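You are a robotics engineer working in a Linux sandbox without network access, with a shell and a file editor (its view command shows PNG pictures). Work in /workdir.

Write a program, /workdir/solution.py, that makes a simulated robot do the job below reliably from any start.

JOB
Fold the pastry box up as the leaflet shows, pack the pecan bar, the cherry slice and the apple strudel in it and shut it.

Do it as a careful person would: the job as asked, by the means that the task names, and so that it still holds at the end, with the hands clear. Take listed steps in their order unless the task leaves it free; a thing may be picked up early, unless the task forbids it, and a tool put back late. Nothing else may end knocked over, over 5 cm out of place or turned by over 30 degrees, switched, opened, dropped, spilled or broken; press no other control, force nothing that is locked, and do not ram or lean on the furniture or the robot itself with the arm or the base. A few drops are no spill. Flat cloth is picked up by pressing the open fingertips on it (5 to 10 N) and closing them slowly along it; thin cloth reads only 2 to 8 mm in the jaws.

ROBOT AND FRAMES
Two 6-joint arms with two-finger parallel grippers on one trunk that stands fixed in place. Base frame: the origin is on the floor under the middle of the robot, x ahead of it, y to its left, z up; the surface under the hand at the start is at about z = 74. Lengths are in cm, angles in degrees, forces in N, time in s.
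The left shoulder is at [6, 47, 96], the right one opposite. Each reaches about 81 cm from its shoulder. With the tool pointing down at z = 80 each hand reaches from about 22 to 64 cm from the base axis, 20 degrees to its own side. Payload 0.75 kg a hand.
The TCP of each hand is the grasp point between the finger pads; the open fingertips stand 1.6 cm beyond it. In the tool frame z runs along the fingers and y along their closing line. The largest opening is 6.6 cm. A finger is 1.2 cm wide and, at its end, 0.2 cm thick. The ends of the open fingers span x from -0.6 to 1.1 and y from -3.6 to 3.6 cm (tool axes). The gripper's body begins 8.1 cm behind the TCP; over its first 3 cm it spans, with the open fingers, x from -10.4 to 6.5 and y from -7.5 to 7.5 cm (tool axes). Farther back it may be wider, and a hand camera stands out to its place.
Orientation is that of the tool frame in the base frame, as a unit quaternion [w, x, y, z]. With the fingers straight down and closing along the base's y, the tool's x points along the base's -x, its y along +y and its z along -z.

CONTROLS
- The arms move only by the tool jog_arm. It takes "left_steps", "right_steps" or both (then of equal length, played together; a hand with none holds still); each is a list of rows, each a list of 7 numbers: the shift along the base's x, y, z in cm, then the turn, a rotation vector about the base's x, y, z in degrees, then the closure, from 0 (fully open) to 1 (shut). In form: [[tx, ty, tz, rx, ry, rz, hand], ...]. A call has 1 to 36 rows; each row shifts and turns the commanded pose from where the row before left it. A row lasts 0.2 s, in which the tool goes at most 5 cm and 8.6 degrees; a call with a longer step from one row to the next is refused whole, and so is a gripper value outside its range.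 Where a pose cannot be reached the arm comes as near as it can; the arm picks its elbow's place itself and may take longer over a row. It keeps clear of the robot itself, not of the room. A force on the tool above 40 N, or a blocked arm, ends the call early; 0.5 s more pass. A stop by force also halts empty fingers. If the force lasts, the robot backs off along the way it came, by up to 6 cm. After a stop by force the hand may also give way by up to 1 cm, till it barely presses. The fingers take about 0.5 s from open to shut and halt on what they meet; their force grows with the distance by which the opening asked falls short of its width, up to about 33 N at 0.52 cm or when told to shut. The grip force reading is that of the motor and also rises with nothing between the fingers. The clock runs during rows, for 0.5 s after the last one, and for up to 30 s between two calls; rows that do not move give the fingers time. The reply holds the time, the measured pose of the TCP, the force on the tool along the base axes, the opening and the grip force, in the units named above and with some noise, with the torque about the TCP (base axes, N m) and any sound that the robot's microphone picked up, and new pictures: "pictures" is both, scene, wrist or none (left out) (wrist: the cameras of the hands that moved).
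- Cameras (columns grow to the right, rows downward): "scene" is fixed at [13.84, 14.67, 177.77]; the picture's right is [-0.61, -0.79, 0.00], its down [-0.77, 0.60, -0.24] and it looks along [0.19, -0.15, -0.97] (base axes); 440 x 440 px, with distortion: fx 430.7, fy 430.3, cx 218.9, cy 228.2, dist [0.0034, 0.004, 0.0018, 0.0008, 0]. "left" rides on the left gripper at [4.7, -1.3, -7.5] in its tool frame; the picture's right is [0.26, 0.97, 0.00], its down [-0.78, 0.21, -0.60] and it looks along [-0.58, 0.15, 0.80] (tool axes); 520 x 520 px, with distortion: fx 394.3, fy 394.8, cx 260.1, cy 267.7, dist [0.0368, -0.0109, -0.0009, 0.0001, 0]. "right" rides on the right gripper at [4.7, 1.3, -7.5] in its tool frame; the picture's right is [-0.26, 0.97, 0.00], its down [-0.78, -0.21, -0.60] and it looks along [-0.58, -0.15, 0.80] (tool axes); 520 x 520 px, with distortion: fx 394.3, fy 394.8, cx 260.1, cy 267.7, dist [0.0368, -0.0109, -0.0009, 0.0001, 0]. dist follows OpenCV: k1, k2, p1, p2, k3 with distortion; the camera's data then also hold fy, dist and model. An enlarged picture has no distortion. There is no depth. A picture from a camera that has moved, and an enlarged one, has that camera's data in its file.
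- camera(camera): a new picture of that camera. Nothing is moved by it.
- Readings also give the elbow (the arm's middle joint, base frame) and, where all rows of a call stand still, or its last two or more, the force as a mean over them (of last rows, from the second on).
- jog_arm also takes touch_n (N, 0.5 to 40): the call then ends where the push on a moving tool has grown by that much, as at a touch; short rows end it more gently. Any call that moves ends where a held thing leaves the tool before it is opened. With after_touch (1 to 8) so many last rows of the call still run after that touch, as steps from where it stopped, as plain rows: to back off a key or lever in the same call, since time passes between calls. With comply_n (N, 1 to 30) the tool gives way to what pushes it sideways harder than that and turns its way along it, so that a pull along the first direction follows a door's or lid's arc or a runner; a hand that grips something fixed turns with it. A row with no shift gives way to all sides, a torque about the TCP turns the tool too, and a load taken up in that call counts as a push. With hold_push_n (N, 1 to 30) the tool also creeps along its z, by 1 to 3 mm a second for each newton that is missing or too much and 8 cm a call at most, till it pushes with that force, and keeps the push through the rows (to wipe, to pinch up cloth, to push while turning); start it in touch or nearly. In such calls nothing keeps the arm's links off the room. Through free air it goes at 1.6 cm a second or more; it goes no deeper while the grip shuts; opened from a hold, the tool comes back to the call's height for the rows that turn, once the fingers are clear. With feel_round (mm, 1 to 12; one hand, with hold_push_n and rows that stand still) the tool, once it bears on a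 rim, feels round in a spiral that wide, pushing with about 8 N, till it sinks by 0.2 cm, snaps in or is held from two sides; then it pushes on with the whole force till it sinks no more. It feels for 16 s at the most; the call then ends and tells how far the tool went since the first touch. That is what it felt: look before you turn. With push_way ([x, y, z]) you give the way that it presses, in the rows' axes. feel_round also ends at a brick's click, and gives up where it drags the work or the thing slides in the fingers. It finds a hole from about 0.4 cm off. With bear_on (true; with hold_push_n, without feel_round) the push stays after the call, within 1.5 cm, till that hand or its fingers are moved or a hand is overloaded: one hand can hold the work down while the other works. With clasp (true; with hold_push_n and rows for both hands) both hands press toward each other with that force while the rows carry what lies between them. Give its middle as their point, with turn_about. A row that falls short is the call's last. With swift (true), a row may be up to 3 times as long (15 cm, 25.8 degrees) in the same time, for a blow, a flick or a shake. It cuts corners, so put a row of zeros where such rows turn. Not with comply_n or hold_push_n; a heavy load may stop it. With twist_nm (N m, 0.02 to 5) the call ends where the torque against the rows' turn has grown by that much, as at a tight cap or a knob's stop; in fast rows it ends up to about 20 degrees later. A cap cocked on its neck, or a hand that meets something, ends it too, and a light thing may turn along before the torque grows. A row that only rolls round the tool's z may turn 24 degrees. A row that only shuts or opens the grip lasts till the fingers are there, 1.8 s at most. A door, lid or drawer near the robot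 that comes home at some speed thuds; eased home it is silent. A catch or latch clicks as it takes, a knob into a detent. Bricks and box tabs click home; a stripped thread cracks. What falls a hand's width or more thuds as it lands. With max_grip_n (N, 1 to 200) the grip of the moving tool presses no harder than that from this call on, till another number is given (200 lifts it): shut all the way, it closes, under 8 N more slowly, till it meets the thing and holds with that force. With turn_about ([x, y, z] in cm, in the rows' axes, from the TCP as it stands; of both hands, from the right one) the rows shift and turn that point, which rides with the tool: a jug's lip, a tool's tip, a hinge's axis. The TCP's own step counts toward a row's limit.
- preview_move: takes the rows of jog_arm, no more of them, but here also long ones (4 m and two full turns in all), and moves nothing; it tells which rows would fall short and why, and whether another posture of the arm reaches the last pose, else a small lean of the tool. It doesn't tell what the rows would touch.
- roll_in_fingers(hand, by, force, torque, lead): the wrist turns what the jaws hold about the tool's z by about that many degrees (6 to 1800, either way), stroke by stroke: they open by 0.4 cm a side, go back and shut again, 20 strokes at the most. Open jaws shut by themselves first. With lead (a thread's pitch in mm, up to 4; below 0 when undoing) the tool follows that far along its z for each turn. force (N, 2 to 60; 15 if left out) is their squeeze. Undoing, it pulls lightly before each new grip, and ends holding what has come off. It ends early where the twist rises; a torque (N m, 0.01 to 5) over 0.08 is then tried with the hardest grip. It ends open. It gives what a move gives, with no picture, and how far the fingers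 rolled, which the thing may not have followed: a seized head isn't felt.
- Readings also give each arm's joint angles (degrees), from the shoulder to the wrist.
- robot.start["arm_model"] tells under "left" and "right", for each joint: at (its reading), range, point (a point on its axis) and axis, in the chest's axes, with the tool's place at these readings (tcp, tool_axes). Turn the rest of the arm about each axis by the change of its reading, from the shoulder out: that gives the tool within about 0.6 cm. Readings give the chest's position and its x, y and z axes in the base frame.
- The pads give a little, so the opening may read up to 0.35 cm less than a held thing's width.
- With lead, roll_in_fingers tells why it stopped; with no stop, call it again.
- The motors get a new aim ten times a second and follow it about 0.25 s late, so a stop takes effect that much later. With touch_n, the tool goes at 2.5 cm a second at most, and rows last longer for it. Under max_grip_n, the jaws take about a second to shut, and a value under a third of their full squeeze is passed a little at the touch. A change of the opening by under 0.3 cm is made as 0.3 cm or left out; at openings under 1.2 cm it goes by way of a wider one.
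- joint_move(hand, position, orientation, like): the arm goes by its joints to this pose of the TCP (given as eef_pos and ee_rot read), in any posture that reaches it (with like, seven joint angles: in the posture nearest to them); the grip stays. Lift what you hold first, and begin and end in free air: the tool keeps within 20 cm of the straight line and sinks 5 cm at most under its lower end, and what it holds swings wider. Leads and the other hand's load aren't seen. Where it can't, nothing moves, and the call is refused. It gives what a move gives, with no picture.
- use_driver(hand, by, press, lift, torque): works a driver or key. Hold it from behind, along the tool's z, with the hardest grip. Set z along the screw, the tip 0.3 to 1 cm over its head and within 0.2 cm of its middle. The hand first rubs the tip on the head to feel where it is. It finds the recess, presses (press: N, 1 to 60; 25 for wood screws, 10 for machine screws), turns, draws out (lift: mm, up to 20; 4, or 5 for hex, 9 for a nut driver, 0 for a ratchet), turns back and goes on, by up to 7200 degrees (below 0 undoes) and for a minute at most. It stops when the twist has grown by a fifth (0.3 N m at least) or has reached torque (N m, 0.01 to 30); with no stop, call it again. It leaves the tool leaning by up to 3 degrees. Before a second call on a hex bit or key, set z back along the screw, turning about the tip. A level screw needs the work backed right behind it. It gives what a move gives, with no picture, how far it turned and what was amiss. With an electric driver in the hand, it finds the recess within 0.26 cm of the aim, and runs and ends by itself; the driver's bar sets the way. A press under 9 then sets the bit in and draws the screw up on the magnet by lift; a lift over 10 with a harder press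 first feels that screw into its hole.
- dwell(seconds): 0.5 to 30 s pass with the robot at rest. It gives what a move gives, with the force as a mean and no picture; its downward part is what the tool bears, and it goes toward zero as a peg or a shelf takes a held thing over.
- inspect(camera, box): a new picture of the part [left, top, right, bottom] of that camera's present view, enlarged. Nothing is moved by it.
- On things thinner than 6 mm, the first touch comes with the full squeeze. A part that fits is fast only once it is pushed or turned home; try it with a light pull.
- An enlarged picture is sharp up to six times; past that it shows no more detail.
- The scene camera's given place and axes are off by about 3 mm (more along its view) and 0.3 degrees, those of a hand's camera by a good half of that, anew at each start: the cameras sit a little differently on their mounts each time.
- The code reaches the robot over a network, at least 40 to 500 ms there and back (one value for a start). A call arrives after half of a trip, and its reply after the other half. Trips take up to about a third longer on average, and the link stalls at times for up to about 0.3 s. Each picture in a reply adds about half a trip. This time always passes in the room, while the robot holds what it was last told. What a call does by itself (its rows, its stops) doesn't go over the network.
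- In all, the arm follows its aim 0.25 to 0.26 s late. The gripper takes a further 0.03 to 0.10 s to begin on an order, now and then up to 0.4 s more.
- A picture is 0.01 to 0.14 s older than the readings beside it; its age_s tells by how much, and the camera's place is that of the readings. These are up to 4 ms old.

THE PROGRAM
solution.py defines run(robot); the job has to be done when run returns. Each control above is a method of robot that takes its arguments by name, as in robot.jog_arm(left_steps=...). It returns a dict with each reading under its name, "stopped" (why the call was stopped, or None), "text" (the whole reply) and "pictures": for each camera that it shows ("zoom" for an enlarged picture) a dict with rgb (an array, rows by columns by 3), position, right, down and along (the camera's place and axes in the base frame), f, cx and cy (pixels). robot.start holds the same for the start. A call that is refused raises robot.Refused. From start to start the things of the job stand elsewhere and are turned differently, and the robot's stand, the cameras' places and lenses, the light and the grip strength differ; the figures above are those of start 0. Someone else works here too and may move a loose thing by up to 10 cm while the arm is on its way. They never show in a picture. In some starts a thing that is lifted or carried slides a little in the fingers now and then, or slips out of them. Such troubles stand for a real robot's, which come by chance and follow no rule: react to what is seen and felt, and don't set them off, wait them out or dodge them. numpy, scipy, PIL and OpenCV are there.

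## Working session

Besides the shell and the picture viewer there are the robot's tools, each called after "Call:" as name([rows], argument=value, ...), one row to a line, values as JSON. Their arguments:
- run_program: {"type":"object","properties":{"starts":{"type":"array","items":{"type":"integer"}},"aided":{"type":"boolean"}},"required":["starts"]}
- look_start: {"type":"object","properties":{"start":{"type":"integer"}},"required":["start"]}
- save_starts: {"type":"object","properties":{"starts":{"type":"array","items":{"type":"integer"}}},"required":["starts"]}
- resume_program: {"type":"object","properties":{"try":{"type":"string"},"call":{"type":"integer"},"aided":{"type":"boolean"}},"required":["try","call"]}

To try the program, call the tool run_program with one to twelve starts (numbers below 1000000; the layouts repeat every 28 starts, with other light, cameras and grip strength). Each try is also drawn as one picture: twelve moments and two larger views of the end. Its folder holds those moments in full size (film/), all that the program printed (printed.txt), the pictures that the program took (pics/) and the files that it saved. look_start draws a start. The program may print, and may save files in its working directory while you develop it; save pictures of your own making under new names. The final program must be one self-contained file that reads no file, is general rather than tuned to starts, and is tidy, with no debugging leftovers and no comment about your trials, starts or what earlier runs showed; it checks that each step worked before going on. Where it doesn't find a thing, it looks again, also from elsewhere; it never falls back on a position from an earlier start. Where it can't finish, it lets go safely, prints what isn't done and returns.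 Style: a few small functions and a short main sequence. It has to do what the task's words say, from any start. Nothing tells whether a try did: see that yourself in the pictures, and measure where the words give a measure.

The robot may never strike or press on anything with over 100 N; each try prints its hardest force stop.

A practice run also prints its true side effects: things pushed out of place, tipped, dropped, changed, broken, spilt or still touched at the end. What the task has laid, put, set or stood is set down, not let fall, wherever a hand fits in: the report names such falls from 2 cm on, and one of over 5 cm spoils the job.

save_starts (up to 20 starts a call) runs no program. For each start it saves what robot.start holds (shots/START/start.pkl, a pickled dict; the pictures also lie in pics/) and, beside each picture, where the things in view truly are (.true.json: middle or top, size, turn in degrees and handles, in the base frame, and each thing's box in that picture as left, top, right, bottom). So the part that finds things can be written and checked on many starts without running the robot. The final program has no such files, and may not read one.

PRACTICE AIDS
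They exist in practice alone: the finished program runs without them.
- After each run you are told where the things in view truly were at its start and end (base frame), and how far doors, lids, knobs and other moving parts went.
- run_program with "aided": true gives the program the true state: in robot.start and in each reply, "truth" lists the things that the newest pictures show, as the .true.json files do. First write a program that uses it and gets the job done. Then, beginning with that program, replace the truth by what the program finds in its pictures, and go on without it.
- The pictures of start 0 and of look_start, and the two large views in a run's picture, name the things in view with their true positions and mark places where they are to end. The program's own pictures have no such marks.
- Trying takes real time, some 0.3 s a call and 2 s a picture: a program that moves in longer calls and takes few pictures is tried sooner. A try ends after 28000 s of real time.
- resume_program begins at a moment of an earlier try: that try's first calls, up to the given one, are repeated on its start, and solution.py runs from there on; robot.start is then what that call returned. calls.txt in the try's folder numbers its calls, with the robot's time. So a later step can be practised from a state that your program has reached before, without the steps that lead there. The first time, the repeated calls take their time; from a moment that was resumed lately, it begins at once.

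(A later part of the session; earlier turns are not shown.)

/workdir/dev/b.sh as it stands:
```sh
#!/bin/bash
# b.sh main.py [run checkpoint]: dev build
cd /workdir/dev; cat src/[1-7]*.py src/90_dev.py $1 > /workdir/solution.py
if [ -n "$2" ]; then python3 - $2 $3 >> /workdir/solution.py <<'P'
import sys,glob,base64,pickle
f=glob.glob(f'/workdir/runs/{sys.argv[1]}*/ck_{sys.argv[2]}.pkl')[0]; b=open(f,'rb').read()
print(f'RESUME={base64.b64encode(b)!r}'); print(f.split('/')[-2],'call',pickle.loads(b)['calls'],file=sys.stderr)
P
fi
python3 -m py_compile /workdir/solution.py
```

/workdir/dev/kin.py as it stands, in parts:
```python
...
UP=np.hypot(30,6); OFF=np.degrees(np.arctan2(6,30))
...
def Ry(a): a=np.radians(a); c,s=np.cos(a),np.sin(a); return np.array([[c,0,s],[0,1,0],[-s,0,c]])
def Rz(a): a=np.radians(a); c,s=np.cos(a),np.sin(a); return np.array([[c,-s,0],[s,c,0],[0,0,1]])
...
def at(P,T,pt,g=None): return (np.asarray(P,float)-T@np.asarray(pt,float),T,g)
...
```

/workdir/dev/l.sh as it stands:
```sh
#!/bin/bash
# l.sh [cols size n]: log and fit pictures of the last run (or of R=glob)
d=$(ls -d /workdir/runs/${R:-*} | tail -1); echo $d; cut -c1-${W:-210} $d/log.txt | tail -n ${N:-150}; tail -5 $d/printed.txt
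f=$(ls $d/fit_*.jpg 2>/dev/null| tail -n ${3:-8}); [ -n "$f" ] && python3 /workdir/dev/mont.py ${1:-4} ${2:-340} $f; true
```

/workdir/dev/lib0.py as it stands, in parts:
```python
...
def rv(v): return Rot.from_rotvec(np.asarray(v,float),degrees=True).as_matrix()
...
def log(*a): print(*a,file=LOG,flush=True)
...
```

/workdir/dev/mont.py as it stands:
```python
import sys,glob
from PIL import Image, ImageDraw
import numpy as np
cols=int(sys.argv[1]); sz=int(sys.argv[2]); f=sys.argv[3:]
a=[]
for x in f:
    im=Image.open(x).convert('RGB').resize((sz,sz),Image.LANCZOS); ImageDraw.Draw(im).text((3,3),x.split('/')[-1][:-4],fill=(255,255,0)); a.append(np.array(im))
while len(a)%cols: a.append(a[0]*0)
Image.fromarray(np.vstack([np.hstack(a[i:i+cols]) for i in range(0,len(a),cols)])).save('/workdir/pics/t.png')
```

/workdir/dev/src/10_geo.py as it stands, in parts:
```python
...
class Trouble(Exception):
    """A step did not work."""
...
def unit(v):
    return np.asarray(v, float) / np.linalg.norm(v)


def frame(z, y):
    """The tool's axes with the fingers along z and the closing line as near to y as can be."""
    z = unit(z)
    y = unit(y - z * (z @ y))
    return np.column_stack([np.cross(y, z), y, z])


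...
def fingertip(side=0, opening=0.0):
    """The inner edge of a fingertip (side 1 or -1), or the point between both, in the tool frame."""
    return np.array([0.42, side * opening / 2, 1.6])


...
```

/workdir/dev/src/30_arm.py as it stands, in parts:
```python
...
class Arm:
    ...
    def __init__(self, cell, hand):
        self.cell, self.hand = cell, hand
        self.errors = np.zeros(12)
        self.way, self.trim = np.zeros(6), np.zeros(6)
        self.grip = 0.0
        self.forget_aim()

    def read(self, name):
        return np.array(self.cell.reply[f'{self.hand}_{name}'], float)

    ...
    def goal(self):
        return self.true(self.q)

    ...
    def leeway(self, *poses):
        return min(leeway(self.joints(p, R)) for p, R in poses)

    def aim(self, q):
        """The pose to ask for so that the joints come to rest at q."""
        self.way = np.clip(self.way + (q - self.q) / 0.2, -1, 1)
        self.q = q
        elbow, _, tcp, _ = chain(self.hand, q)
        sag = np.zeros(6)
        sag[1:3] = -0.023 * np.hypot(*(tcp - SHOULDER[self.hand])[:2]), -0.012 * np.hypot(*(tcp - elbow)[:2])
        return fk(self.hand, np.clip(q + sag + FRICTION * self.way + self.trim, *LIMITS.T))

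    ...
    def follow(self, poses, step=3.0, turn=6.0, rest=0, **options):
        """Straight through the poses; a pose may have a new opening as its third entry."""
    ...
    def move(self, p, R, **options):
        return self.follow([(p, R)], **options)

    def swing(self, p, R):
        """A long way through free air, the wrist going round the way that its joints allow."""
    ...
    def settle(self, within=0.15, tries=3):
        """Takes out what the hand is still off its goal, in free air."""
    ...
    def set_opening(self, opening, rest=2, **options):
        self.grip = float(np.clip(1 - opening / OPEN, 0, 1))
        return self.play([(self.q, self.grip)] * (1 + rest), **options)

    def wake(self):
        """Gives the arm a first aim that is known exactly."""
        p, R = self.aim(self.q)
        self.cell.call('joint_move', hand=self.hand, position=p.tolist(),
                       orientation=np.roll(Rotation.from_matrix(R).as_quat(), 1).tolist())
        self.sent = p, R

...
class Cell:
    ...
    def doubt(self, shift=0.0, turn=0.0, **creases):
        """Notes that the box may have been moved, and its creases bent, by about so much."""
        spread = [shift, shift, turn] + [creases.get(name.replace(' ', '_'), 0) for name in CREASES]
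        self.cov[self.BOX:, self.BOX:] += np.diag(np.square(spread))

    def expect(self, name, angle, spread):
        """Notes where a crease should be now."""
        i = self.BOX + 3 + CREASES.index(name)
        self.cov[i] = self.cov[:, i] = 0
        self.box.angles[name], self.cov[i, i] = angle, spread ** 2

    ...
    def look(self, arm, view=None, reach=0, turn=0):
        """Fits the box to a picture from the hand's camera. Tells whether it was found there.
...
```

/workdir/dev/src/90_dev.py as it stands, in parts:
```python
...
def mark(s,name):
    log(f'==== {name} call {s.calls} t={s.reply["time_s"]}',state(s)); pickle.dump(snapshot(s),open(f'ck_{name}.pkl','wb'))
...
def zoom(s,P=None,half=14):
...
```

```bash
cd /workdir/dev; cat > src/40_fold.py <<'E'
# ---------------------------------------------------------------- looking and travelling
SAFE = TABLE + 14


def travel(arm, p, R, height=SAFE):
    """Up, across and down to the pose."""
    p0, R0 = arm.goal()
    if p0[2] < height - 1:
        arm.move(np.array([*p0[:2], height]), R0)
    arm.swing(np.array([*p[:2], max(p[2], height)]), R)
    if p[2] < height:
        arm.move(p, R)


def overlook(point, heading, distance, lean=15):
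    """A pose from which the hand's camera, turned toward heading, has the point in its clear middle."""
    R = Rz(heading) @ Ry(lean) @ frame(-UP, np.array([0, 1.0, 0]))
    return put(np.array([4.7, 0, -7.5]) + distance * unit([-0.45, 0, 0.89]), point, R)


def find_blank(cell):
    arm = cell.left
    for place, heading in (((40, 20), -10), ((38, 22), -60), ((45, 10), 20)):
        travel(arm, *overlook([*place, TABLE], heading, 42))
        if cell.look(arm, reach=22, turn=60):
            return
    raise Trouble('the box blank was not found')


E
cat > m1.py <<'E'
def main(cell):
    arm=cell.left; arm.wake(); find_blank(cell)
    travel(arm,*overlook(cell.at(0,0,0),-80,30)); cell.look(arm)
    n=-cell.box.R[:,0]; d=1.65
    def tool(a,s): return rv(a*np.cross(n,UP))@frame(-UP,s*n)
    def pose(a,w,depth,s): return (*put(fingertip(-s,w),cell.at(-8.4+d,0,0.3-depth),tool(a,s)),)
    s=max((1,-1),key=lambda s:arm.leeway(pose(0,6.6,0,s),pose(45,5,0,s)))
    cell.verbose=1
    travel(arm,*pose(1,6.6,-6,s)); cell.look(arm); n=-cell.box.R[:,0]
    arm.move(*pose(1,6.6,-1.2,s)); arm.settle(); cell.look(arm); n=-cell.box.R[:,0]
    arm.move(*pose(1,6.6,-1.0,s)); arm.settle()
    cell.mark('above')
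    depth=0.3
    for k in range(5):
        arm.move(*pose(1,6.6,depth,s),step=0.6,rest=1)
        f=arm.read('contact_force')[2]
        if f>23: break
        depth+=min(0.5,(27-f)/18)
    for a in (0,-1,-2,-3,-4,-5):
        arm.move(*pose(a,6.6,depth,s),rest=1)
        if arm.read('torque')@np.cross(n,UP)>0: break
    a+=1; arm.move(*pose(a,6.6,depth,s),rest=1); log('a',a,'depth',depth)
    cell.mark('level')
    arm.set_opening(0,0,max_grip_n=14); w=arm.read('opening')
    for top in (10,20,30,40):
        arm.move(*pose(top,w,depth,s),turn=3); w=arm.read('opening')
        if arm.read('grip_force')<4: break
    cell.expect('left',top*1.3,15); cell.doubt(0.5,2); cell.look(arm)
    arm.follow([(*pose(top,6.6,depth,s),6.6)],rest=2)
    cell.expect('left',top*1.3-15,15); cell.look(arm)
E
./b.sh m1.py
```

```text
(no output)
```

Call:
run_program(starts=[15], aided=true)

```text
start 15: the program ran to its end; ended at 46 s after 32 calls; force stops 0; side effects: bake box left side is still touched; picture: runs/022_start15/film.png
truly, at the start (base frame, cm): pastry box middle [40.1, 19.1, 74.1], turned 15.0 degrees; pecan bar middle [47.5, -34.0, 75.6], turned 115.0 degrees; pastry box inside top [40.1, 19.3, 74.3], turned 15.0 degrees; cherry slice middle [44.4, -27.3, 75.5], turned 115.0 degrees; apple strudel middle [41.2, -20.6, 75.8], turned 113.0 degrees; pastry box front wall middle [42.9, 8.3, 74.1], turned to -0.0 degrees (shut 90.0, open 0.0); pastry box left side middle [29.8, 16.4, 74.1], turned to 0.0 degrees (shut 90.0, open 0.0); pastry box wall top middle [43.6, 5.8, 74.1], turned to -0.0 degrees (shut 90.0, open 0.0); pastry box left front ear middle [32.7, 5.4, 74.1], turned to -0.0 degrees (shut 90.0, open 0.0); pastry box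 inner wall middle [44.2, 3.3, 74.1], turned to -0.0 degrees (shut 90.0, open 0.0); pastry box right side middle [50.4, 21.8, 74.1], turned to 0.0 degrees (shut 90.0, open 0.0); pastry box back wall middle [37.3, 29.9, 74.1], turned to -0.0 degrees (shut 90.0, open 0.0); pastry box right front ear middle [53.3, 10.7, 74.1], turned to -0.0 degrees (shut 90.0, open 0.0); pastry box left back ear middle [27.0, 27.2, 74.1], turned to 0.0 degrees (shut 90.0, open 0.0); pastry box right back ear middle [47.6, 32.5, 74.1], turned to 0.0 degrees (shut 90.0, open 0.0); pastry box lid middle [34.6, 40.2, 74.1], turned to 0.0 degrees (shut 90.0, open 0.0)
truly, at the end (base frame, cm): pastry box middle [45.4, 20.2, 74.2], turned 17.0 degrees; pecan bar middle [47.5, -34.0, 75.6], turned 115.0 degrees; pastry box inside top [45.4, 20.3, 74.3], turned 17.0 degrees; cherry slice middle [44.4, -27.3, 75.5], turned 115.0 degrees; apple strudel middle [41.2, -20.6, 75.8], turned 113.0 degrees; pastry box left side middle [35.2, 17.0, 74.1], turned to -0.0 degrees (shut 90.0, open 0.0); pastry box left front ear middle [38.6, 6.1, 74.2], turned to 0.2 degrees (shut 90.0, open 0.0); pastry box left back ear middle [32.0, 27.7, 74.2], turned to 0.8 degrees (shut 90.0, open 0.0); pastry box front wall middle [48.7, 9.5, 74.2], turned to 0.0 degrees (shut 90.0, open 0.0); pastry box back wall middle [42.1, 30.8, 74.2], turned to 0.0 degrees (shut 90.0, open 0.0); pastry box wall top middle [49.5, 7.0, 74.2], turned to 0.0 degrees (shut 90.0, open 0.0); pastry box inner wall middle [50.2, 4.6, 74.2], turned to 0.0 degrees (shut 90.0, open 0.0); pastry box left lid wing middle [29.7, 38.5, 74.2], turned to 0.0 degrees (shut 90.0, open 0.0); pastry box right side middle [55.6, 23.3, 74.2],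 turned to 0.0 degrees (shut 90.0, open 0.0); pastry box lid middle [39.0, 41.0, 74.2], turned to -0.0 degrees (shut 90.0, open 0.0); pastry box right front ear middle [59.0, 12.4, 74.2], turned to 0.1 degrees (shut 90.0, open 0.0)
truly, parts that move: pastry box front wall turns from 90 (shut) to 0 (open) degrees: -0 at the start, -0 to -0 on the way, 0 at the end; pastry box left side turns from 90 (shut) to 0 (open) degrees: 0 at the start, 0 to 0 on the way, -0 at the end; pastry box wall top turns from 90 (shut) to 0 (open) degrees: -0 at the start, -0 to -0 on the way, 0 at the end; pastry box left front ear turns from 90 (shut) to 0 (open) degrees: -0 at the start, -0 to 0.2 on the way, 0.2 at the end; pastry box inner wall turns from 90 (shut) to 0 (open) degrees: -0 at the start, -0 to -0 on the way, 0 at the end; pastry box right side turns from 90 (shut) to 0 (open) degrees: 0 at the start, 0 to 0 on the way, 0 at the end; pastry box back wall turns from 90 (shut) to 0 (open) degrees: -0 at the start, -0 to -0 on the way, 0 at the end; pastry box right front ear turns from 90 (shut) to 0 (open) degrees: -0 at the start, -0 to 0.1 on the way, 0.1 at the end
```

```bash
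cd /workdir/dev; ./l.sh 6 280 6
```

```text
/workdir/runs/022_start15
  3   look0 q=0.80 271 [27, 46, 49, 49] step [-0.2  4.3  0.7 -3.1  3.2  0.5] err [1.5 0.5 1.9] 
  5   look1 q=0.80 253 [234, 252, 253, 253] step [-0.1 -0.4 -0.2  0.1  0.1 -0.2] err [1.5 0.7 1.8] 
  6 l tip [-10.    0.   12.3] e [ 0.    0.01 -0.07] [ 0.2  0.1 -0.2] F [ 4. -9. -2.] M [ 0.2  0.  -0. ] op 6.59/0  @40.1,19.1,15 
  7 l tip [-10.2   0.2   6.3] e [-0.13  0.16 -0.03] [-0.2  0.2 -0. ] F [ 0. -0.  3.] M [ 0.2  0.1 -0.1] op 6.59/0  @40.1,19.1,15 
  8   look2 q=0.81 149 [138, 149, 149, 149] step [ 0.2  0.3  0.2 -0.1  0.3 -0. ] err [1.7 0.9 1.1] 
  9 l tip [-10.2   0.2   1.5] e [-0.14  0.16 -0.07] [ 0.1  0.2 -0.1] F [ 1. -1.  4.] M [ 0.2  0.  -0. ] op 6.59/0  @40.1,19.1,15 
 10 l tip [-10.1   0.1   1.4] e [-0.02  0.11 -0.14] [ 0.3  0.1 -0.1] F [-3.  6.  2.] M [-0.2 -0.1  0.1] op 6.59/0  @40.1,19.1,15 
 11 l tip [-10.    0.    1.4] e [ 0.09  0.02 -0.14] [ 0.1 -0.2  0.3] F [ 0. -2. -6.] M [ 0.2  0.1 -0. ] op 6.59/0  @40.1,19.1,15 
 12 l tip [-10.   -0.1   1.7] e [ 0.08 -0.05  0.13] [-0.2 -0.2  0. ] F [ 1. -1. -6.] M [-0.2 -0.1 -0. ] op 6.59/0  @40.1,19.1,15 
 13   look3 q=0.82 158 [157, 158, 158, 158] step [ 0.1  0.  -0.  -0.   0.  -0. ] err [1.7 0.8 1.1] 
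 14 l tip [-9.8 -0.3  1.8] e [ 0.2  -0.26  0.42] [-0.6 -0.3 -0.2] F [-0.  2.  3.] M [0.2 0.1 0. ] op 6.59/0  @40.1,19.1,15 
 15 l tip [-10.1   0.1   1. ] e [-0.09  0.14 -0.34] [0.3 0.2 0.3] F [ 1. -2.  3.] M [ 0.2  0.1 -0. ] op 6.59/0  @40.1,19.1,15 
 16 l tip [-10.1   0.    1.1] e [-0.05  0.02 -0.23] [0.4 0.1 0. ] F [ 1. -0. -7.] M [-0.2 -0.1  0.1] op 6.59/0  @40.1,19.1,15 
 17 l tip [-10.1  -0.    1.3] e [-0.04 -0.03 -0.05] [-0.1  0.1 -0.1] F [ 4. -9. -5.] M [ 0.2  0.1 -0. ] op 6.59/0  @40.1,19.1,15 
==== above call 17 t=23.9  @40.1,19.1,15
 18 l tip [-10.1  -0.    0.5] e [-0.01 -0.    0.42] [-0.3 -0.2 -0.2] F [-1.  3. 13.] M [ 0.3 -0.3  0. ] op 6.56/0  @40.1,19.1,15 
 19 l tip [-10.   -0.1   0.5] e [ 0.07 -0.09  0.91] [-0.6 -0.3  0.6] F [-3.  7. 24.] M [ 0.4 -0.6  0.2] op 6.53/0  @40.1,19.1,15 
 20 l tip [-10.   -0.2   0.4] e [ 0.09 -0.17  0.91] [-0.7 -0.4  1.1] F [-2.  4. 18.] M [ 0.4 -0.4  0.2] op 6.53/0  @40.2,19.0,15 
 21 l tip [-9.9 -0.2  0.3] e [ 0.1  -0.19  0.89] [-0.8 -0.5  1. ] F [-1.  0. 15.] M [ 0.3 -0.4  0.2] op 6.56/0  @40.2,19.0,15 
 22 l tip [-9.9 -0.3  0.3] e [ 0.18 -0.3   0.9 ] [-1.  -0.6  0.5] F [0. 0. 9.] M [ 0.2 -0.1  0.2] op 6.59/0  @40.3,18.9,15 
 23 l tip [-9.9 -0.4  0.3] e [ 0.18 -0.33  0.97] [-1.3 -0.4 -0.3] F [ 2. -3.  9.] M [0.3 0.6 0. ] op 6.59/0  @40.3,18.9,15 
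 24 l tip [-9.9 -0.3  0.3] e [ 0.09 -0.31  0.89] [-1.1 -0.3 -0.3] F [-4.  6.  3.] M [-0.2 -0.1 -0. ] op 6.59/0  @40.3,18.9,15 
a -2 depth 0.8
==== level call 24 t=32.6  @40.3,18.9,15
 25 l tip [-10.   -0.5   0.4] e [ 0.05 -0.51  1.05] [-1.3 -0.3  0. ] F [-2.  5.  3.] M [0.  0.1 0. ] op 0.00/26  @42.5,19.7,17 
 26 l tip [-8.  -1.1  0.4] e [-1.27 -1.1   0.89] [-1.  -0.  -1.2] F [-10.   6.  16.] M [-0.  -0.1 -0. ] op 0.00/25  @44.4,19.7,17 
 27 l tip [-7.9 -1.1  0.4] e [-1.14 -1.06  0.92] [-1.1  0.  -1. ] F [-9.  6. 14.] M [-0.  -0.2  0. ] op 0.00/26  @44.5,19.8,17 
 28 l tip [-7.9 -1.1  0.4] e [-1.14 -1.09  0.92] [-1.  -0.1 -0.9] F [-9.  5. 14.] M [-0.  -0.2  0. ] op 0.00/26  @44.5,19.8,17 
 29 l tip [-7.9 -1.1  0.4] e [-1.11 -1.13  0.91] [-0.8  0.1 -1. ] F [-9.  4. 14.] M [-0.  -0.1  0. ] op 0.00/26  @44.6,19.8,17 
   look FAILED 0.29 [10, 9, 9, 9]
 31 l tip [-9.4 -0.9  2.6] e [-0.14 -0.85  0.96] [-2.  -0.6 -0.5] F [  6. -10.   3.] M [ 0.  -0.  -0.2] op 6.50/0 LBE=0.8 @45.4,20.2,17 
   look FAILED 0.27 [-11, 34, 34, 34]
==== end call 32 t 45.7 LBE=0.8 @45.4,20.2,17
```

```bash
cd /workdir/dev; python3 - <<'E'
s=open('src/30_arm.py').read()
s=s.replace("        self.way = np.clip(self.way + (q - self.q) / 0.2, -1, 1)\n","        self.way = np.zeros(6) if self.pressing else np.clip(self.way + (q - self.q) / 0.2, -1, 1)\n")
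s=s.replace("        self.grip = 0.0\n","        self.grip, self.pressing = 0.0, False\n")
open('src/30_arm.py','w').write(s)
E
cat > m1.py <<'E'
def main(cell):
    arm=cell.left; arm.pressing=True
    n=-cell.box.R[:,0]; d=1.65; C=cell.at(-8.4+d,0,0.3)
    def tool(a,s): return rv(a*np.cross(n,UP))@frame(-UP,s*n)
    def pose(a,w,depth,s): return (*put(fingertip(-s,w),C-depth*UP,tool(a,s)),)
    s=max((1,-1),key=lambda s:arm.leeway(pose(0,6.6,0,s),pose(45,5,0,s)))
    cell.verbose=1
    depth=0.7
    for k in range(5):
        arm.move(*pose(1,6.6,depth,s),step=0.6,rest=1)
        f=arm.read('contact_force')[2]
        if f>25: break
        depth+=min(0.5,(28-f)/20)
    for a in (0,-1,-2,-3,-4,-5):
        arm.move(*pose(a,6.6,depth,s),rest=1)
        if arm.read('torque')@np.cross(n,UP)<0: break
    a+=1; arm.move(*pose(a,6.6,depth,s),rest=1); log('a',a,'depth',depth)
    cell.mark('level')
    arm.set_opening(0,0,max_grip_n=14); w=arm.read('opening')
    for top in (10,20,30,40):
        if arm.read('grip_force')<4 or w<3: break
        arm.move(*pose(top,w,depth,s),turn=3); w=arm.read('opening')
    cell.expect('left',top*1.3,15); cell.doubt(0.5,2); cell.look(arm)
    arm.follow([(*pose(top,6.6,depth,s),6.6)],rest=2)
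    cell.expect('left',top*1.3-15,15); cell.look(arm)
E
./b.sh m1.py 022 above
```

```text
022_start15 call 17
```

Call:
resume_program(try="022_start15", call=17, aided=true)

```text
start 15: the program ran to its end; ended at 38 s after 9 calls; force stops 0; side effects: bake box is still touched; picture: runs/023_start15/film.png
truly, at the start (base frame, cm): pastry box middle [40.1, 19.1, 74.1], turned 15.0 degrees; pecan bar middle [47.5, -34.0, 75.6], turned 115.0 degrees; pastry box inside top [40.1, 19.3, 74.3], turned 15.0 degrees; cherry slice middle [44.4, -27.3, 75.5], turned 115.0 degrees; apple strudel middle [41.2, -20.6, 75.8], turned 113.0 degrees; pastry box front wall middle [42.9, 8.3, 74.1], turned to -0.0 degrees (shut 90.0, open 0.0); pastry box left side middle [29.8, 16.4, 74.1], turned to 0.0 degrees (shut 90.0, open 0.0); pastry box wall top middle [43.6, 5.8, 74.1], turned to -0.0 degrees (shut 90.0, open 0.0); pastry box left front ear middle [32.7, 5.4, 74.1], turned to -0.0 degrees (shut 90.0, open 0.0); pastry box inner wall middle [44.2, 3.3, 74.1], turned to -0.0 degrees (shut 90.0, open 0.0); pastry box right side middle [50.4, 21.8, 74.1], turned to 0.0 degrees (shut 90.0, open 0.0); pastry box back wall middle [37.3, 29.9, 74.1], turned to -0.0 degrees (shut 90.0, open 0.0); pastry box right front ear middle [53.3, 10.7, 74.1], turned to -0.0 degrees (shut 90.0, open 0.0); pastry box left back ear middle [27.0, 27.2, 74.1], turned to 0.0 degrees (shut 90.0, open 0.0); pastry box right back ear middle [47.6, 32.5, 74.1], turned to 0.0 degrees (shut 90.0, open 0.0); pastry box lid middle [34.6, 40.2, 74.1], turned to 0.0 degrees (shut 90.0, open 0.0)
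truly, at the end (base frame, cm): pastry box middle [40.4, 18.5, 74.1], turned 15.0 degrees; pecan bar middle [47.5, -34.0, 75.6], turned 115.0 degrees; pastry box inside top [40.4, 18.6, 74.3], turned 15.0 degrees; cherry slice middle [44.4, -27.3, 75.5], turned 115.0 degrees; apple strudel middle [41.2, -20.6, 75.8], turned 113.0 degrees; pastry box left side middle [30.1, 15.8, 74.2], turned to 0.1 degrees (shut 90.0, open 0.0); pastry box left front ear middle [32.9, 4.8, 74.2], turned to 0.0 degrees (shut 90.0, open 0.0); pastry box left back ear middle [27.3, 26.6, 74.2], turned to 0.1 degrees (shut 90.0, open 0.0); pastry box front wall middle [43.2, 7.7, 74.2], turned to 0.0 degrees (shut 90.0, open 0.0); pastry box back wall middle [37.6, 29.3, 74.2], turned to 0.0 degrees (shut 90.0, open 0.0); pastry box wall top middle [43.8, 5.2, 74.2], turned to -0.0 degrees (shut 90.0, open 0.0); pastry box inner wall middle [44.5, 2.7, 74.2], turned to -0.0 degrees (shut 90.0, open 0.0); pastry box right side middle [50.7, 21.2, 74.2], turned to 0.0 degrees (shut 90.0, open 0.0); pastry box right front ear middle [53.6, 10.1, 74.2], turned to 0.1 degrees (shut 90.0, open 0.0); pastry box right back ear middle [47.9, 31.9, 74.2], turned to 0.0 degrees (shut 90.0, open 0.0); pastry box lid middle [34.9, 39.6, 74.2], turned to -0.0 degrees (shut 90.0, open 0.0)
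truly, parts that move: pastry box front wall turns from 90 (shut) to 0 (open) degrees: -0 at the start, -0 to -0 on the way, 0 at the end; pastry box left side turns from 90 (shut) to 0 (open) degrees: 0 at the start, 0 to 0.1 on the way, 0.1 at the end; pastry box wall top turns from 90 (shut) to 0 (open) degrees: -0 at the start, -0 to -0 on the way, -0 at the end; pastry box left front ear turns from 90 (shut) to 0 (open) degrees: -0 at the start, -0 to -0 on the way, 0 at the end; pastry box inner wall turns from 90 (shut) to 0 (open) degrees: -0 at the start, -0 to -0 on the way, -0 at the end; pastry box right side turns from 90 (shut) to 0 (open) degrees: 0 at the start, 0 to 0 on the way, 0 at the end; pastry box back wall turns from 90 (shut) to 0 (open) degrees: -0 at the start, -0 to -0 on the way, 0 at the end; pastry box right front ear turns from 90 (shut) to 0 (open) degrees: -0 at the start, -0 to 0.1 on the way, 0.1 at the end
```

```bash
cd /workdir/dev; ./l.sh 2 500 2
```

```text
/workdir/runs/023_start15
 18 l tip [-10.   -0.2   0.5] e [ 0.08 -0.21  0.81] [-0.8 -0.3 -0. ] F [-2.  5. 11.] M [ 0.3 -0.2  0.1] op 6.59/0  @40.1,19.1,15 
 19 l tip [-9.9 -0.3  0.5] e [ 0.15 -0.24  1.3 ] [-0.9 -0.4  0.6] F [-5.  9. 22.] M [ 0.4 -0.5  0.2] op 6.53/0  @40.1,19.1,15 
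 20 l tip [-9.8 -0.4  0.5] e [ 0.23 -0.37  1.59] [-1.2 -0.6  0.8] F [-4.  9. 27.] M [ 0.5 -0.7  0.2] op 6.53/0  @40.2,19.0,15 
 21 l tip [-9.8 -0.5  0.4] e [ 0.25 -0.45  1.59] [-1.  -0.6  1. ] F [-5.  9. 26.] M [ 0.4 -0.6  0.3] op 6.53/0  @40.3,18.9,15 
 22 l tip [-9.8 -0.5  0.4] e [ 0.24 -0.47  1.58] [-1.3 -0.9  1.2] F [-6. 12. 24.] M [ 0.1 -1.   0.2] op 6.56/0  @40.3,18.9,15 
a 1 depth 1.4849999999999999
==== level call 22 t=30.2  @40.3,18.9,15
 23 l tip [-8.5 -0.6  0.4] e [ 1.49 -0.5   1.56] [-2.  -1.4  0.7] F [ 2.  4. 18.] M [ 0.  -0.2 -0.1] op 0.00/23  @39.5,18.5,14 
 24   look4 q=0.58 16 [-2, -2, -2, 16] step [-0.   0.  -0.5 -0.4 -0.   0. ] err [1.9 1.3 1.5] left=16±15(0)
 25 l tip [-10.1  -1.1   1. ] e [-0.56 -0.92  1.59] [-1.5 -0.9  0.1] F [-8.  6. 21.] M [ 0.  -0.8  0.2] op 6.43/0  @40.4,18.5,15 
 26   look5 q=0.80 121 [4, 121, 121, 101] step [ 0.1 -0.1  0.5  0.7 -0.5  0. ] err [1.5 0.8 1.3] 
==== end call 26 t 37.2  @40.4,18.5,15
```

```bash
cd /workdir/dev; sed -i 's/np.cross(n,UP)<0: break/np.cross(n,UP)>0: break/' m1.py; ./b.sh m1.py 022 above
```

```text
022_start15 call 17
```

Call:
resume_program(try="022_start15", call=17, aided=true)

```text
start 15: the program ran to its end; ended at 48 s after 15 calls; force stops 0; side effects: bake box is still touched; bake box left side is still touched; picture: runs/024_start15/film.png
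truly, at the start (base frame, cm): pastry box middle [40.1, 19.1, 74.1], turned 15.0 degrees; pecan bar middle [47.5, -34.0, 75.6], turned 115.0 degrees; pastry box inside top [40.1, 19.3, 74.3], turned 15.0 degrees; cherry slice middle [44.4, -27.3, 75.5], turned 115.0 degrees; apple strudel middle [41.2, -20.6, 75.8], turned 113.0 degrees; pastry box front wall middle [42.9, 8.3, 74.1], turned to -0.0 degrees (shut 90.0, open 0.0); pastry box left side middle [29.8, 16.4, 74.1], turned to 0.0 degrees (shut 90.0, open 0.0); pastry box wall top middle [43.6, 5.8, 74.1], turned to -0.0 degrees (shut 90.0, open 0.0); pastry box left front ear middle [32.7, 5.4, 74.1], turned to -0.0 degrees (shut 90.0, open 0.0); pastry box inner wall middle [44.2, 3.3, 74.1], turned to -0.0 degrees (shut 90.0, open 0.0); pastry box right side middle [50.4, 21.8, 74.1], turned to 0.0 degrees (shut 90.0, open 0.0); pastry box back wall middle [37.3, 29.9, 74.1], turned to -0.0 degrees (shut 90.0, open 0.0); pastry box right front ear middle [53.3, 10.7, 74.1], turned to -0.0 degrees (shut 90.0, open 0.0); pastry box left back ear middle [27.0, 27.2, 74.1], turned to 0.0 degrees (shut 90.0, open 0.0); pastry box right back ear middle [47.6, 32.5, 74.1], turned to 0.0 degrees (shut 90.0, open 0.0); pastry box lid middle [34.6, 40.2, 74.1], turned to 0.0 degrees (shut 90.0, open 0.0)
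truly, at the end (base frame, cm): pastry box middle [41.0, 18.9, 74.1], turned 15.0 degrees; pecan bar middle [47.5, -34.0, 75.6], turned 115.0 degrees; pastry box inside top [41.0, 19.1, 74.3], turned 15.0 degrees; cherry slice middle [44.4, -27.3, 75.5], turned 115.0 degrees; apple strudel middle [41.2, -20.6, 75.8], turned 113.0 degrees; pastry box left side middle [30.7, 16.2, 74.6], turned to 11.0 degrees (shut 90.0, open 0.0); pastry box left front ear middle [33.7, 5.1, 74.6], turned to 0.0 degrees (shut 90.0, open 0.0); pastry box front wall middle [43.9, 8.1, 74.2], turned to 0.1 degrees (shut 90.0, open 0.0); pastry box back wall middle [38.1, 29.7, 74.2], turned to 0.0 degrees (shut 90.0, open 0.0); pastry box wall top middle [44.6, 5.6, 74.2], turned to -0.0 degrees (shut 90.0, open 0.0); pastry box inner wall middle [45.2, 3.2, 74.2], turned to -0.0 degrees (shut 90.0, open 0.0); pastry box right side middle [51.3, 21.7, 74.2], turned to 0.0 degrees (shut 90.0, open 0.0); pastry box left lid wing middle [25.9, 37.8, 74.2], turned to 0.0 degrees (shut 90.0, open 0.0); pastry box right front ear middle [54.3, 10.7, 74.2], turned to 0.0 degrees (shut 90.0, open 0.0); pastry box right back ear middle [48.4, 32.4, 74.2], turned to 0.0 degrees (shut 90.0, open 0.0); pastry box lid middle [35.3, 40.0, 74.2], turned to -0.0 degrees (shut 90.0, open 0.0)
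truly, parts that move: pastry box front wall turns from 90 (shut) to 0 (open) degrees: -0 at the start, -0 to 0.1 on the way, 0.1 at the end; pastry box left side turns from 90 (shut) to 0 (open) degrees: 0 at the start, 0 to 28.8 on the way, 11 at the end; pastry box wall top turns from 90 (shut) to 0 (open) degrees: -0 at the start, -0 to -0 on the way, -0 at the end; pastry box left front ear turns from 90 (shut) to 0 (open) degrees: -0 at the start, -0 to -0 on the way, 0 at the end; pastry box inner wall turns from 90 (shut) to 0 (open) degrees: -0 at the start, -0 to -0 on the way, -0 at the end; pastry box right side turns from 90 (shut) to 0 (open) degrees: 0 at the start, 0 to 0 on the way, 0 at the end; pastry box back wall turns from 90 (shut) to 0 (open) degrees: -0 at the start, -0 to -0 on the way, 0 at the end; pastry box right front ear turns from 90 (shut) to 0 (open) degrees: -0 at the start, -0 to -0 on the way, 0 at the end
```

```bash
cd /workdir/dev; ./l.sh 2 500 2
```

```text
/workdir/runs/024_start15
 18 l tip [-10.   -0.2   0.5] e [ 0.08 -0.21  0.81] [-0.8 -0.3 -0. ] F [-2.  5. 11.] M [ 0.3 -0.2  0.1] op 6.59/0  @40.1,19.1,15 
 19 l tip [-9.9 -0.3  0.5] e [ 0.15 -0.24  1.3 ] [-0.9 -0.4  0.6] F [-5.  9. 22.] M [ 0.4 -0.5  0.2] op 6.53/0  @40.1,19.1,15 
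 20 l tip [-9.8 -0.4  0.5] e [ 0.23 -0.37  1.59] [-1.2 -0.6  0.8] F [-4.  9. 27.] M [ 0.5 -0.7  0.2] op 6.53/0  @40.2,19.0,15 
 21 l tip [-9.8 -0.5  0.4] e [ 0.25 -0.45  1.59] [-1.  -0.6  1. ] F [-5.  9. 26.] M [ 0.4 -0.6  0.3] op 6.53/0  @40.3,18.9,15 
 22 l tip [-9.7 -0.6  0.3] e [ 0.3  -0.55  1.6 ] [-1.3 -0.6  1.2] F [-4.  6. 26.] M [ 0.5 -0.8  0.3] op 6.53/0  @40.3,18.9,15 
 23 l tip [-9.7 -0.6  0.3] e [ 0.35 -0.58  1.58] [-1.3 -0.6  1.4] F [-4.  6. 27.] M [ 0.5 -0.8  0.4] op 6.53/0  @40.4,18.9,15 
 24 l tip [-9.7 -0.8  0.3] e [ 0.32 -0.72  1.69] [-1.6 -0.6 -0.7] F [-0.  3. 25.] M [ 0.4  0.9 -0.1] op 6.59/0  @40.4,18.9,15 
 25 l tip [-9.7 -0.8  0.3] e [ 0.32 -0.71  1.6 ] [-1.7 -0.9 -0.7] F [-3.  9. 22.] M [-0.   0.3 -0.2] op 6.59/0  @40.4,18.9,15 
a -2 depth 1.4849999999999999
==== level call 25 t=33.7  @40.4,18.9,15
 26 l tip [-9.6 -0.8  0.3] e [ 0.4  -0.75  1.59] [-1.8 -1.  -0.5] F [-3.  9. 22.] M [-0.1 -0.6  0. ] op 6.08/12  @40.3,18.8,15 
 27 l tip [-9.5 -0.8  0.9] e [ 0.17 -0.75  1.58] [-1.9 -1.4 -0.1] F [-6.  8. 21.] M [ 0. -1.  0.] op 6.02/12 left=16.1 @40.3,18.8,15 
 28 l tip [-9.5 -0.8  1.4] e [ 0.01 -0.77  1.55] [-1.6 -0.7 -0.2] F [-4.  4. 17.] M [ 0.1 -0.5  0. ] op 5.50/8 left=28.8 @40.3,18.8,15 
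 29 l tip [-9.8 -0.8  1.4] e [-0.72 -0.82  1.26] [-1.1  0.  -0.7] F [-7.  3. 11.] M [ 0.1  0.  -0.1] op 3.94/0 left=11.5 @40.5,18.9,15 
   look FAILED 0.36 [-4, 48, 48, 47]
 31 l tip [-10.   -0.7   2.5] e [-0.72 -0.67  1.54] [-0.3 -0.   0.2] F [-9.  8. 19.] M [ 0.2 -0.4  0.1] op 6.30/0 left=11.0 @41.0,18.9,15 
 32   look5 q=0.81 124 [-8, 123, 123, 124] step [ 0.  -0.   0.6  0.9 -0.3 -0. ] err [1.6 0.9 1.7] 
==== end call 32 t 47.7 left=11.0 @41.0,18.9,15
```

```bash
cd /workdir/dev; cat > m1.py <<'E'
def main(cell):
    arm=cell.left; arm.pressing=True
    n=-cell.box.R[:,0]; d=1.65; C=cell.at(-8.4+d,0,0.3)
    def tool(a,s): return rv(a*np.cross(n,UP))@frame(-UP,s*n)
    def pose(a,w,depth,s,lean=0): return (*put(fingertip(-s,w),C-depth*UP-lean*n,tool(a,s)),)
    s=max((1,-1),key=lambda s:arm.leeway(pose(0,6.6,0,s),pose(45,5,0,s)))
    cell.verbose=1
    depth=1.7; a0=-2
    for N,tops in ((11,(8,16,24,32,40,46)),(10,(10,20,30))):
        arm.move(*pose(a0,6.6,depth,s,1.2),rest=1)
        arm.set_opening(0,0,max_grip_n=N); w=arm.read('opening')
        for top in tops:
            if arm.read('grip_force')<4 or w<1.5: break
            arm.move(*pose(top,w,depth,s,1.2+0.03*top),turn=1.5); w=arm.read('opening'); a=top
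        cell.zoom()
        arm.follow([(*pose(a,6.6,depth,s,1.2),6.6)],rest=2)
        arm.move(*pose(a0,6.6,depth,s,0),rest=1)
E
./b.sh m1.py 024 level
```

```text
024_start15 call 25
```

Call:
resume_program(try="024_start15", call=25, aided=true)

```text
start 15: the program ran to its end; ended at 71 s after 17 calls; force stops 0; side effects: bake box left side is still touched; picture: runs/025_start15/film.png
truly, at the start (base frame, cm): pastry box middle [40.1, 19.1, 74.1], turned 15.0 degrees; pecan bar middle [47.5, -34.0, 75.6], turned 115.0 degrees; pastry box inside top [40.1, 19.3, 74.3], turned 15.0 degrees; cherry slice middle [44.4, -27.3, 75.5], turned 115.0 degrees; apple strudel middle [41.2, -20.6, 75.8], turned 113.0 degrees; pastry box front wall middle [42.9, 8.3, 74.1], turned to -0.0 degrees (shut 90.0, open 0.0); pastry box left side middle [29.8, 16.4, 74.1], turned to 0.0 degrees (shut 90.0, open 0.0); pastry box wall top middle [43.6, 5.8, 74.1], turned to -0.0 degrees (shut 90.0, open 0.0); pastry box left front ear middle [32.7, 5.4, 74.1], turned to -0.0 degrees (shut 90.0, open 0.0); pastry box inner wall middle [44.2, 3.3, 74.1], turned to -0.0 degrees (shut 90.0, open 0.0); pastry box right side middle [50.4, 21.8, 74.1], turned to 0.0 degrees (shut 90.0, open 0.0); pastry box back wall middle [37.3, 29.9, 74.1], turned to -0.0 degrees (shut 90.0, open 0.0); pastry box right front ear middle [53.3, 10.7, 74.1], turned to -0.0 degrees (shut 90.0, open 0.0); pastry box left back ear middle [27.0, 27.2, 74.1], turned to 0.0 degrees (shut 90.0, open 0.0); pastry box right back ear middle [47.6, 32.5, 74.1], turned to 0.0 degrees (shut 90.0, open 0.0); pastry box lid middle [34.6, 40.2, 74.1], turned to 0.0 degrees (shut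 90.0, open 0.0)
truly, at the end (base frame, cm): pastry box middle [43.0, 19.1, 74.3], turned 16.0 degrees; pecan bar middle [47.5, -34.0, 75.6], turned 115.0 degrees; pastry box inside top [43.0, 19.3, 74.5], turned 16.0 degrees; cherry slice middle [44.4, -27.3, 75.5], turned 115.0 degrees; apple strudel middle [41.2, -20.6, 75.8], turned 113.0 degrees; pastry box left side middle [32.8, 16.1, 74.1], turned to 1.3 degrees (shut 90.0, open 0.0); pastry box left front ear middle [36.0, 5.2, 74.2], turned to 0.4 degrees (shut 90.0, open 0.0); pastry box front wall middle [46.1, 8.4, 74.3], turned to 0.3 degrees (shut 90.0, open 0.0); pastry box back wall middle [39.9, 29.8, 74.4], turned to 0.4 degrees (shut 90.0, open 0.0); pastry box wall top middle [46.9, 5.9, 74.4], turned to -0.0 degrees (shut 90.0, open 0.0); pastry box inner wall middle [47.6, 3.5, 74.4], turned to -0.0 degrees (shut 90.0, open 0.0); pastry box right side middle [53.2, 22.1, 74.6], turned to 0.0 degrees (shut 90.0, open 0.0); pastry box right front ear middle [56.4, 11.1, 74.6], turned to 0.0 degrees (shut 90.0, open 0.0); pastry box lid middle [36.9, 40.1, 74.4], turned to -0.2 degrees (shut 90.0, open 0.0); pastry box right back ear middle [50.1, 32.8, 74.6], turned to 0.0 degrees (shut 90.0, open 0.0); pastry box right lid wing middle [46.1, 43.1, 74.6], turned to 0.0 degrees (shut 90.0, open 0.0)
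truly, parts that move: pastry box front wall turns from 90 (shut) to 0 (open) degrees: -0 at the start, -0 to 0.3 on the way, 0.3 at the end; pastry box left side turns from 90 (shut) to 0 (open) degrees: 0 at the start, 0 to 65.1 on the way, 1.3 at the end; pastry box wall top turns from 90 (shut) to 0 (open) degrees: -0 at the start, -0 to -0 on the way, -0 at the end; pastry box left front ear turns from 90 (shut) to 0 (open) degrees: -0 at the start, -0 to 0.4 on the way, 0.4 at the end; pastry box inner wall turns from 90 (shut) to 0 (open) degrees: -0 at the start, -0 to -0 on the way, -0 at the end; pastry box right side turns from 90 (shut) to 0 (open) degrees: 0 at the start, 0 to 0 on the way, 0 at the end; pastry box back wall turns from 90 (shut) to 0 (open) degrees: -0 at the start, -0 to 0.4 on the way, 0.4 at the end; pastry box right front ear turns from 90 (shut) to 0 (open) degrees: -0 at the start, -0 to -0 on the way, 0 at the end
```

```bash
cd /workdir/dev; ./l.sh 2 500 2
```

```text
/workdir/runs/025_start15
 26 l tip [-9.4 -1.   0.3] e [-0.61 -0.95  1.79] [-1.4 -0.9 -0.2] F [-11.  13.  30.] M [ 0.2 -0.9  0.2] op 6.50/0  @40.6,18.8,15 
 27 l tip [-9.2 -1.   0.3] e [-0.32 -1.    1.81] [-1.7 -0.7 -0.2] F [-8.  8. 29.] M [ 0.4 -0.8  0.1] op 6.11/9  @40.7,18.7,15 
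 28 l tip [-9.1 -1.1  0.8] e [-0.75 -1.06  1.82] [-1.5 -0.7  0. ] F [-11.  12.  27.] M [ 0.1 -1.1  0.2] op 6.02/9 left=14.1 @40.7,18.7,15 
 29 l tip [-8.9 -1.1  1.2] e [-0.95 -1.09  1.82] [-1.2 -0.5  0.2] F [-12.  12.  25.] M [ 0.1 -1.   0.1] op 5.92/9 left=25.4 @40.8,18.7,15 
 30 l tip [-8.7 -1.1  1.6] e [-1.17 -1.11  1.85] [-0.9 -0.5  0.3] F [-11.   9.  25.] M [ 0.2 -0.7  0.2] op 5.79/10 left=36.3 @40.8,18.7,15 
 31 l tip [-8.4 -1.2  2. ] e [-1.33 -1.17  1.82] [-0.4  0.3 -0.2] F [-13.  10.  25.] M [ 0.2 -0.5  0.2] op 5.57/8 left=47.9 @40.8,18.7,15 
 32 l tip [-8.  -1.2  2.2] e [-1.56 -1.21  1.83] [-0.2  0.6 -0.6] F [-14.   7.  23.] M [ 0.2 -0.3  0.1] op 5.31/9 left=58.5 @40.8,18.7,15 
 33 l tip [-7.7 -1.3  2.4] e [-1.71 -1.29  1.86] [-0.6  0.8 -1.4] F [-14.   8.  22.] M [ 0.2 -0.   0.1] op 5.06/9 left=65.1 @41.0,18.7,15 
 36 l tip [-6.7 -1.   2.8] e [ 1.08 -0.89  1.88] [-3.3 -1.7  0.3] F [10. -9. 16.] M [ 0.1 -0.3 -0.3] op 6.46/0 left=29.3 @41.1,18.8,15 
 37 l tip [-7.8 -1.   0.6] e [ 2.16 -0.93  2.15] [-3.2 -1.7  1.3] F [ 9. -3. 26.] M [ 0.3  0.9 -0.1] op 6.50/0  @41.0,18.8,15 
 38 l tip [-7.8 -1.1  0.6] e [ 0.97 -0.99  2.14] [-3.  -1.7  1.1] F [-0.  6. 25.] M [-0.   0.5 -0. ] op 6.56/0  @41.0,18.8,15 
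 39 l tip [-10.1  -1.5   0.4] e [-1.25 -1.42  1.96] [-2.1 -0.4 -0.9] F [-13.  10.  30.] M [-0.   0.2  0.1] op 1.25/5 left=1.0 LBE=1.0 @41.5,18.7,15 z74.3 tilt1 
 41 l tip [-9.6 -1.6  2.7] e [-1.81 -1.64  1.76] [-1.5  0.4 -1.6] F [-11.   3.  20.] M [ 0.2 -0.2 -0. ] op 6.30/0 left=1.2 LBE=1.1 @42.8,18.9,16 z74.3 tilt1 
 42 l tip [-10.5  -1.7   0.3] e [-0.46 -1.61  1.79] [-2.7 -0.8 -0.3] F [-5. -2. 24.] M [ 0.3 -0.7  0.2] op 6.50/0 left=1.3 LBE=1.1 @43.0,19.1,16 z74.3 tilt1 
==== end call 42 t 70.5 left=1.3 LBE=1.1 @43.0,19.1,16 z74.3 tilt1
```

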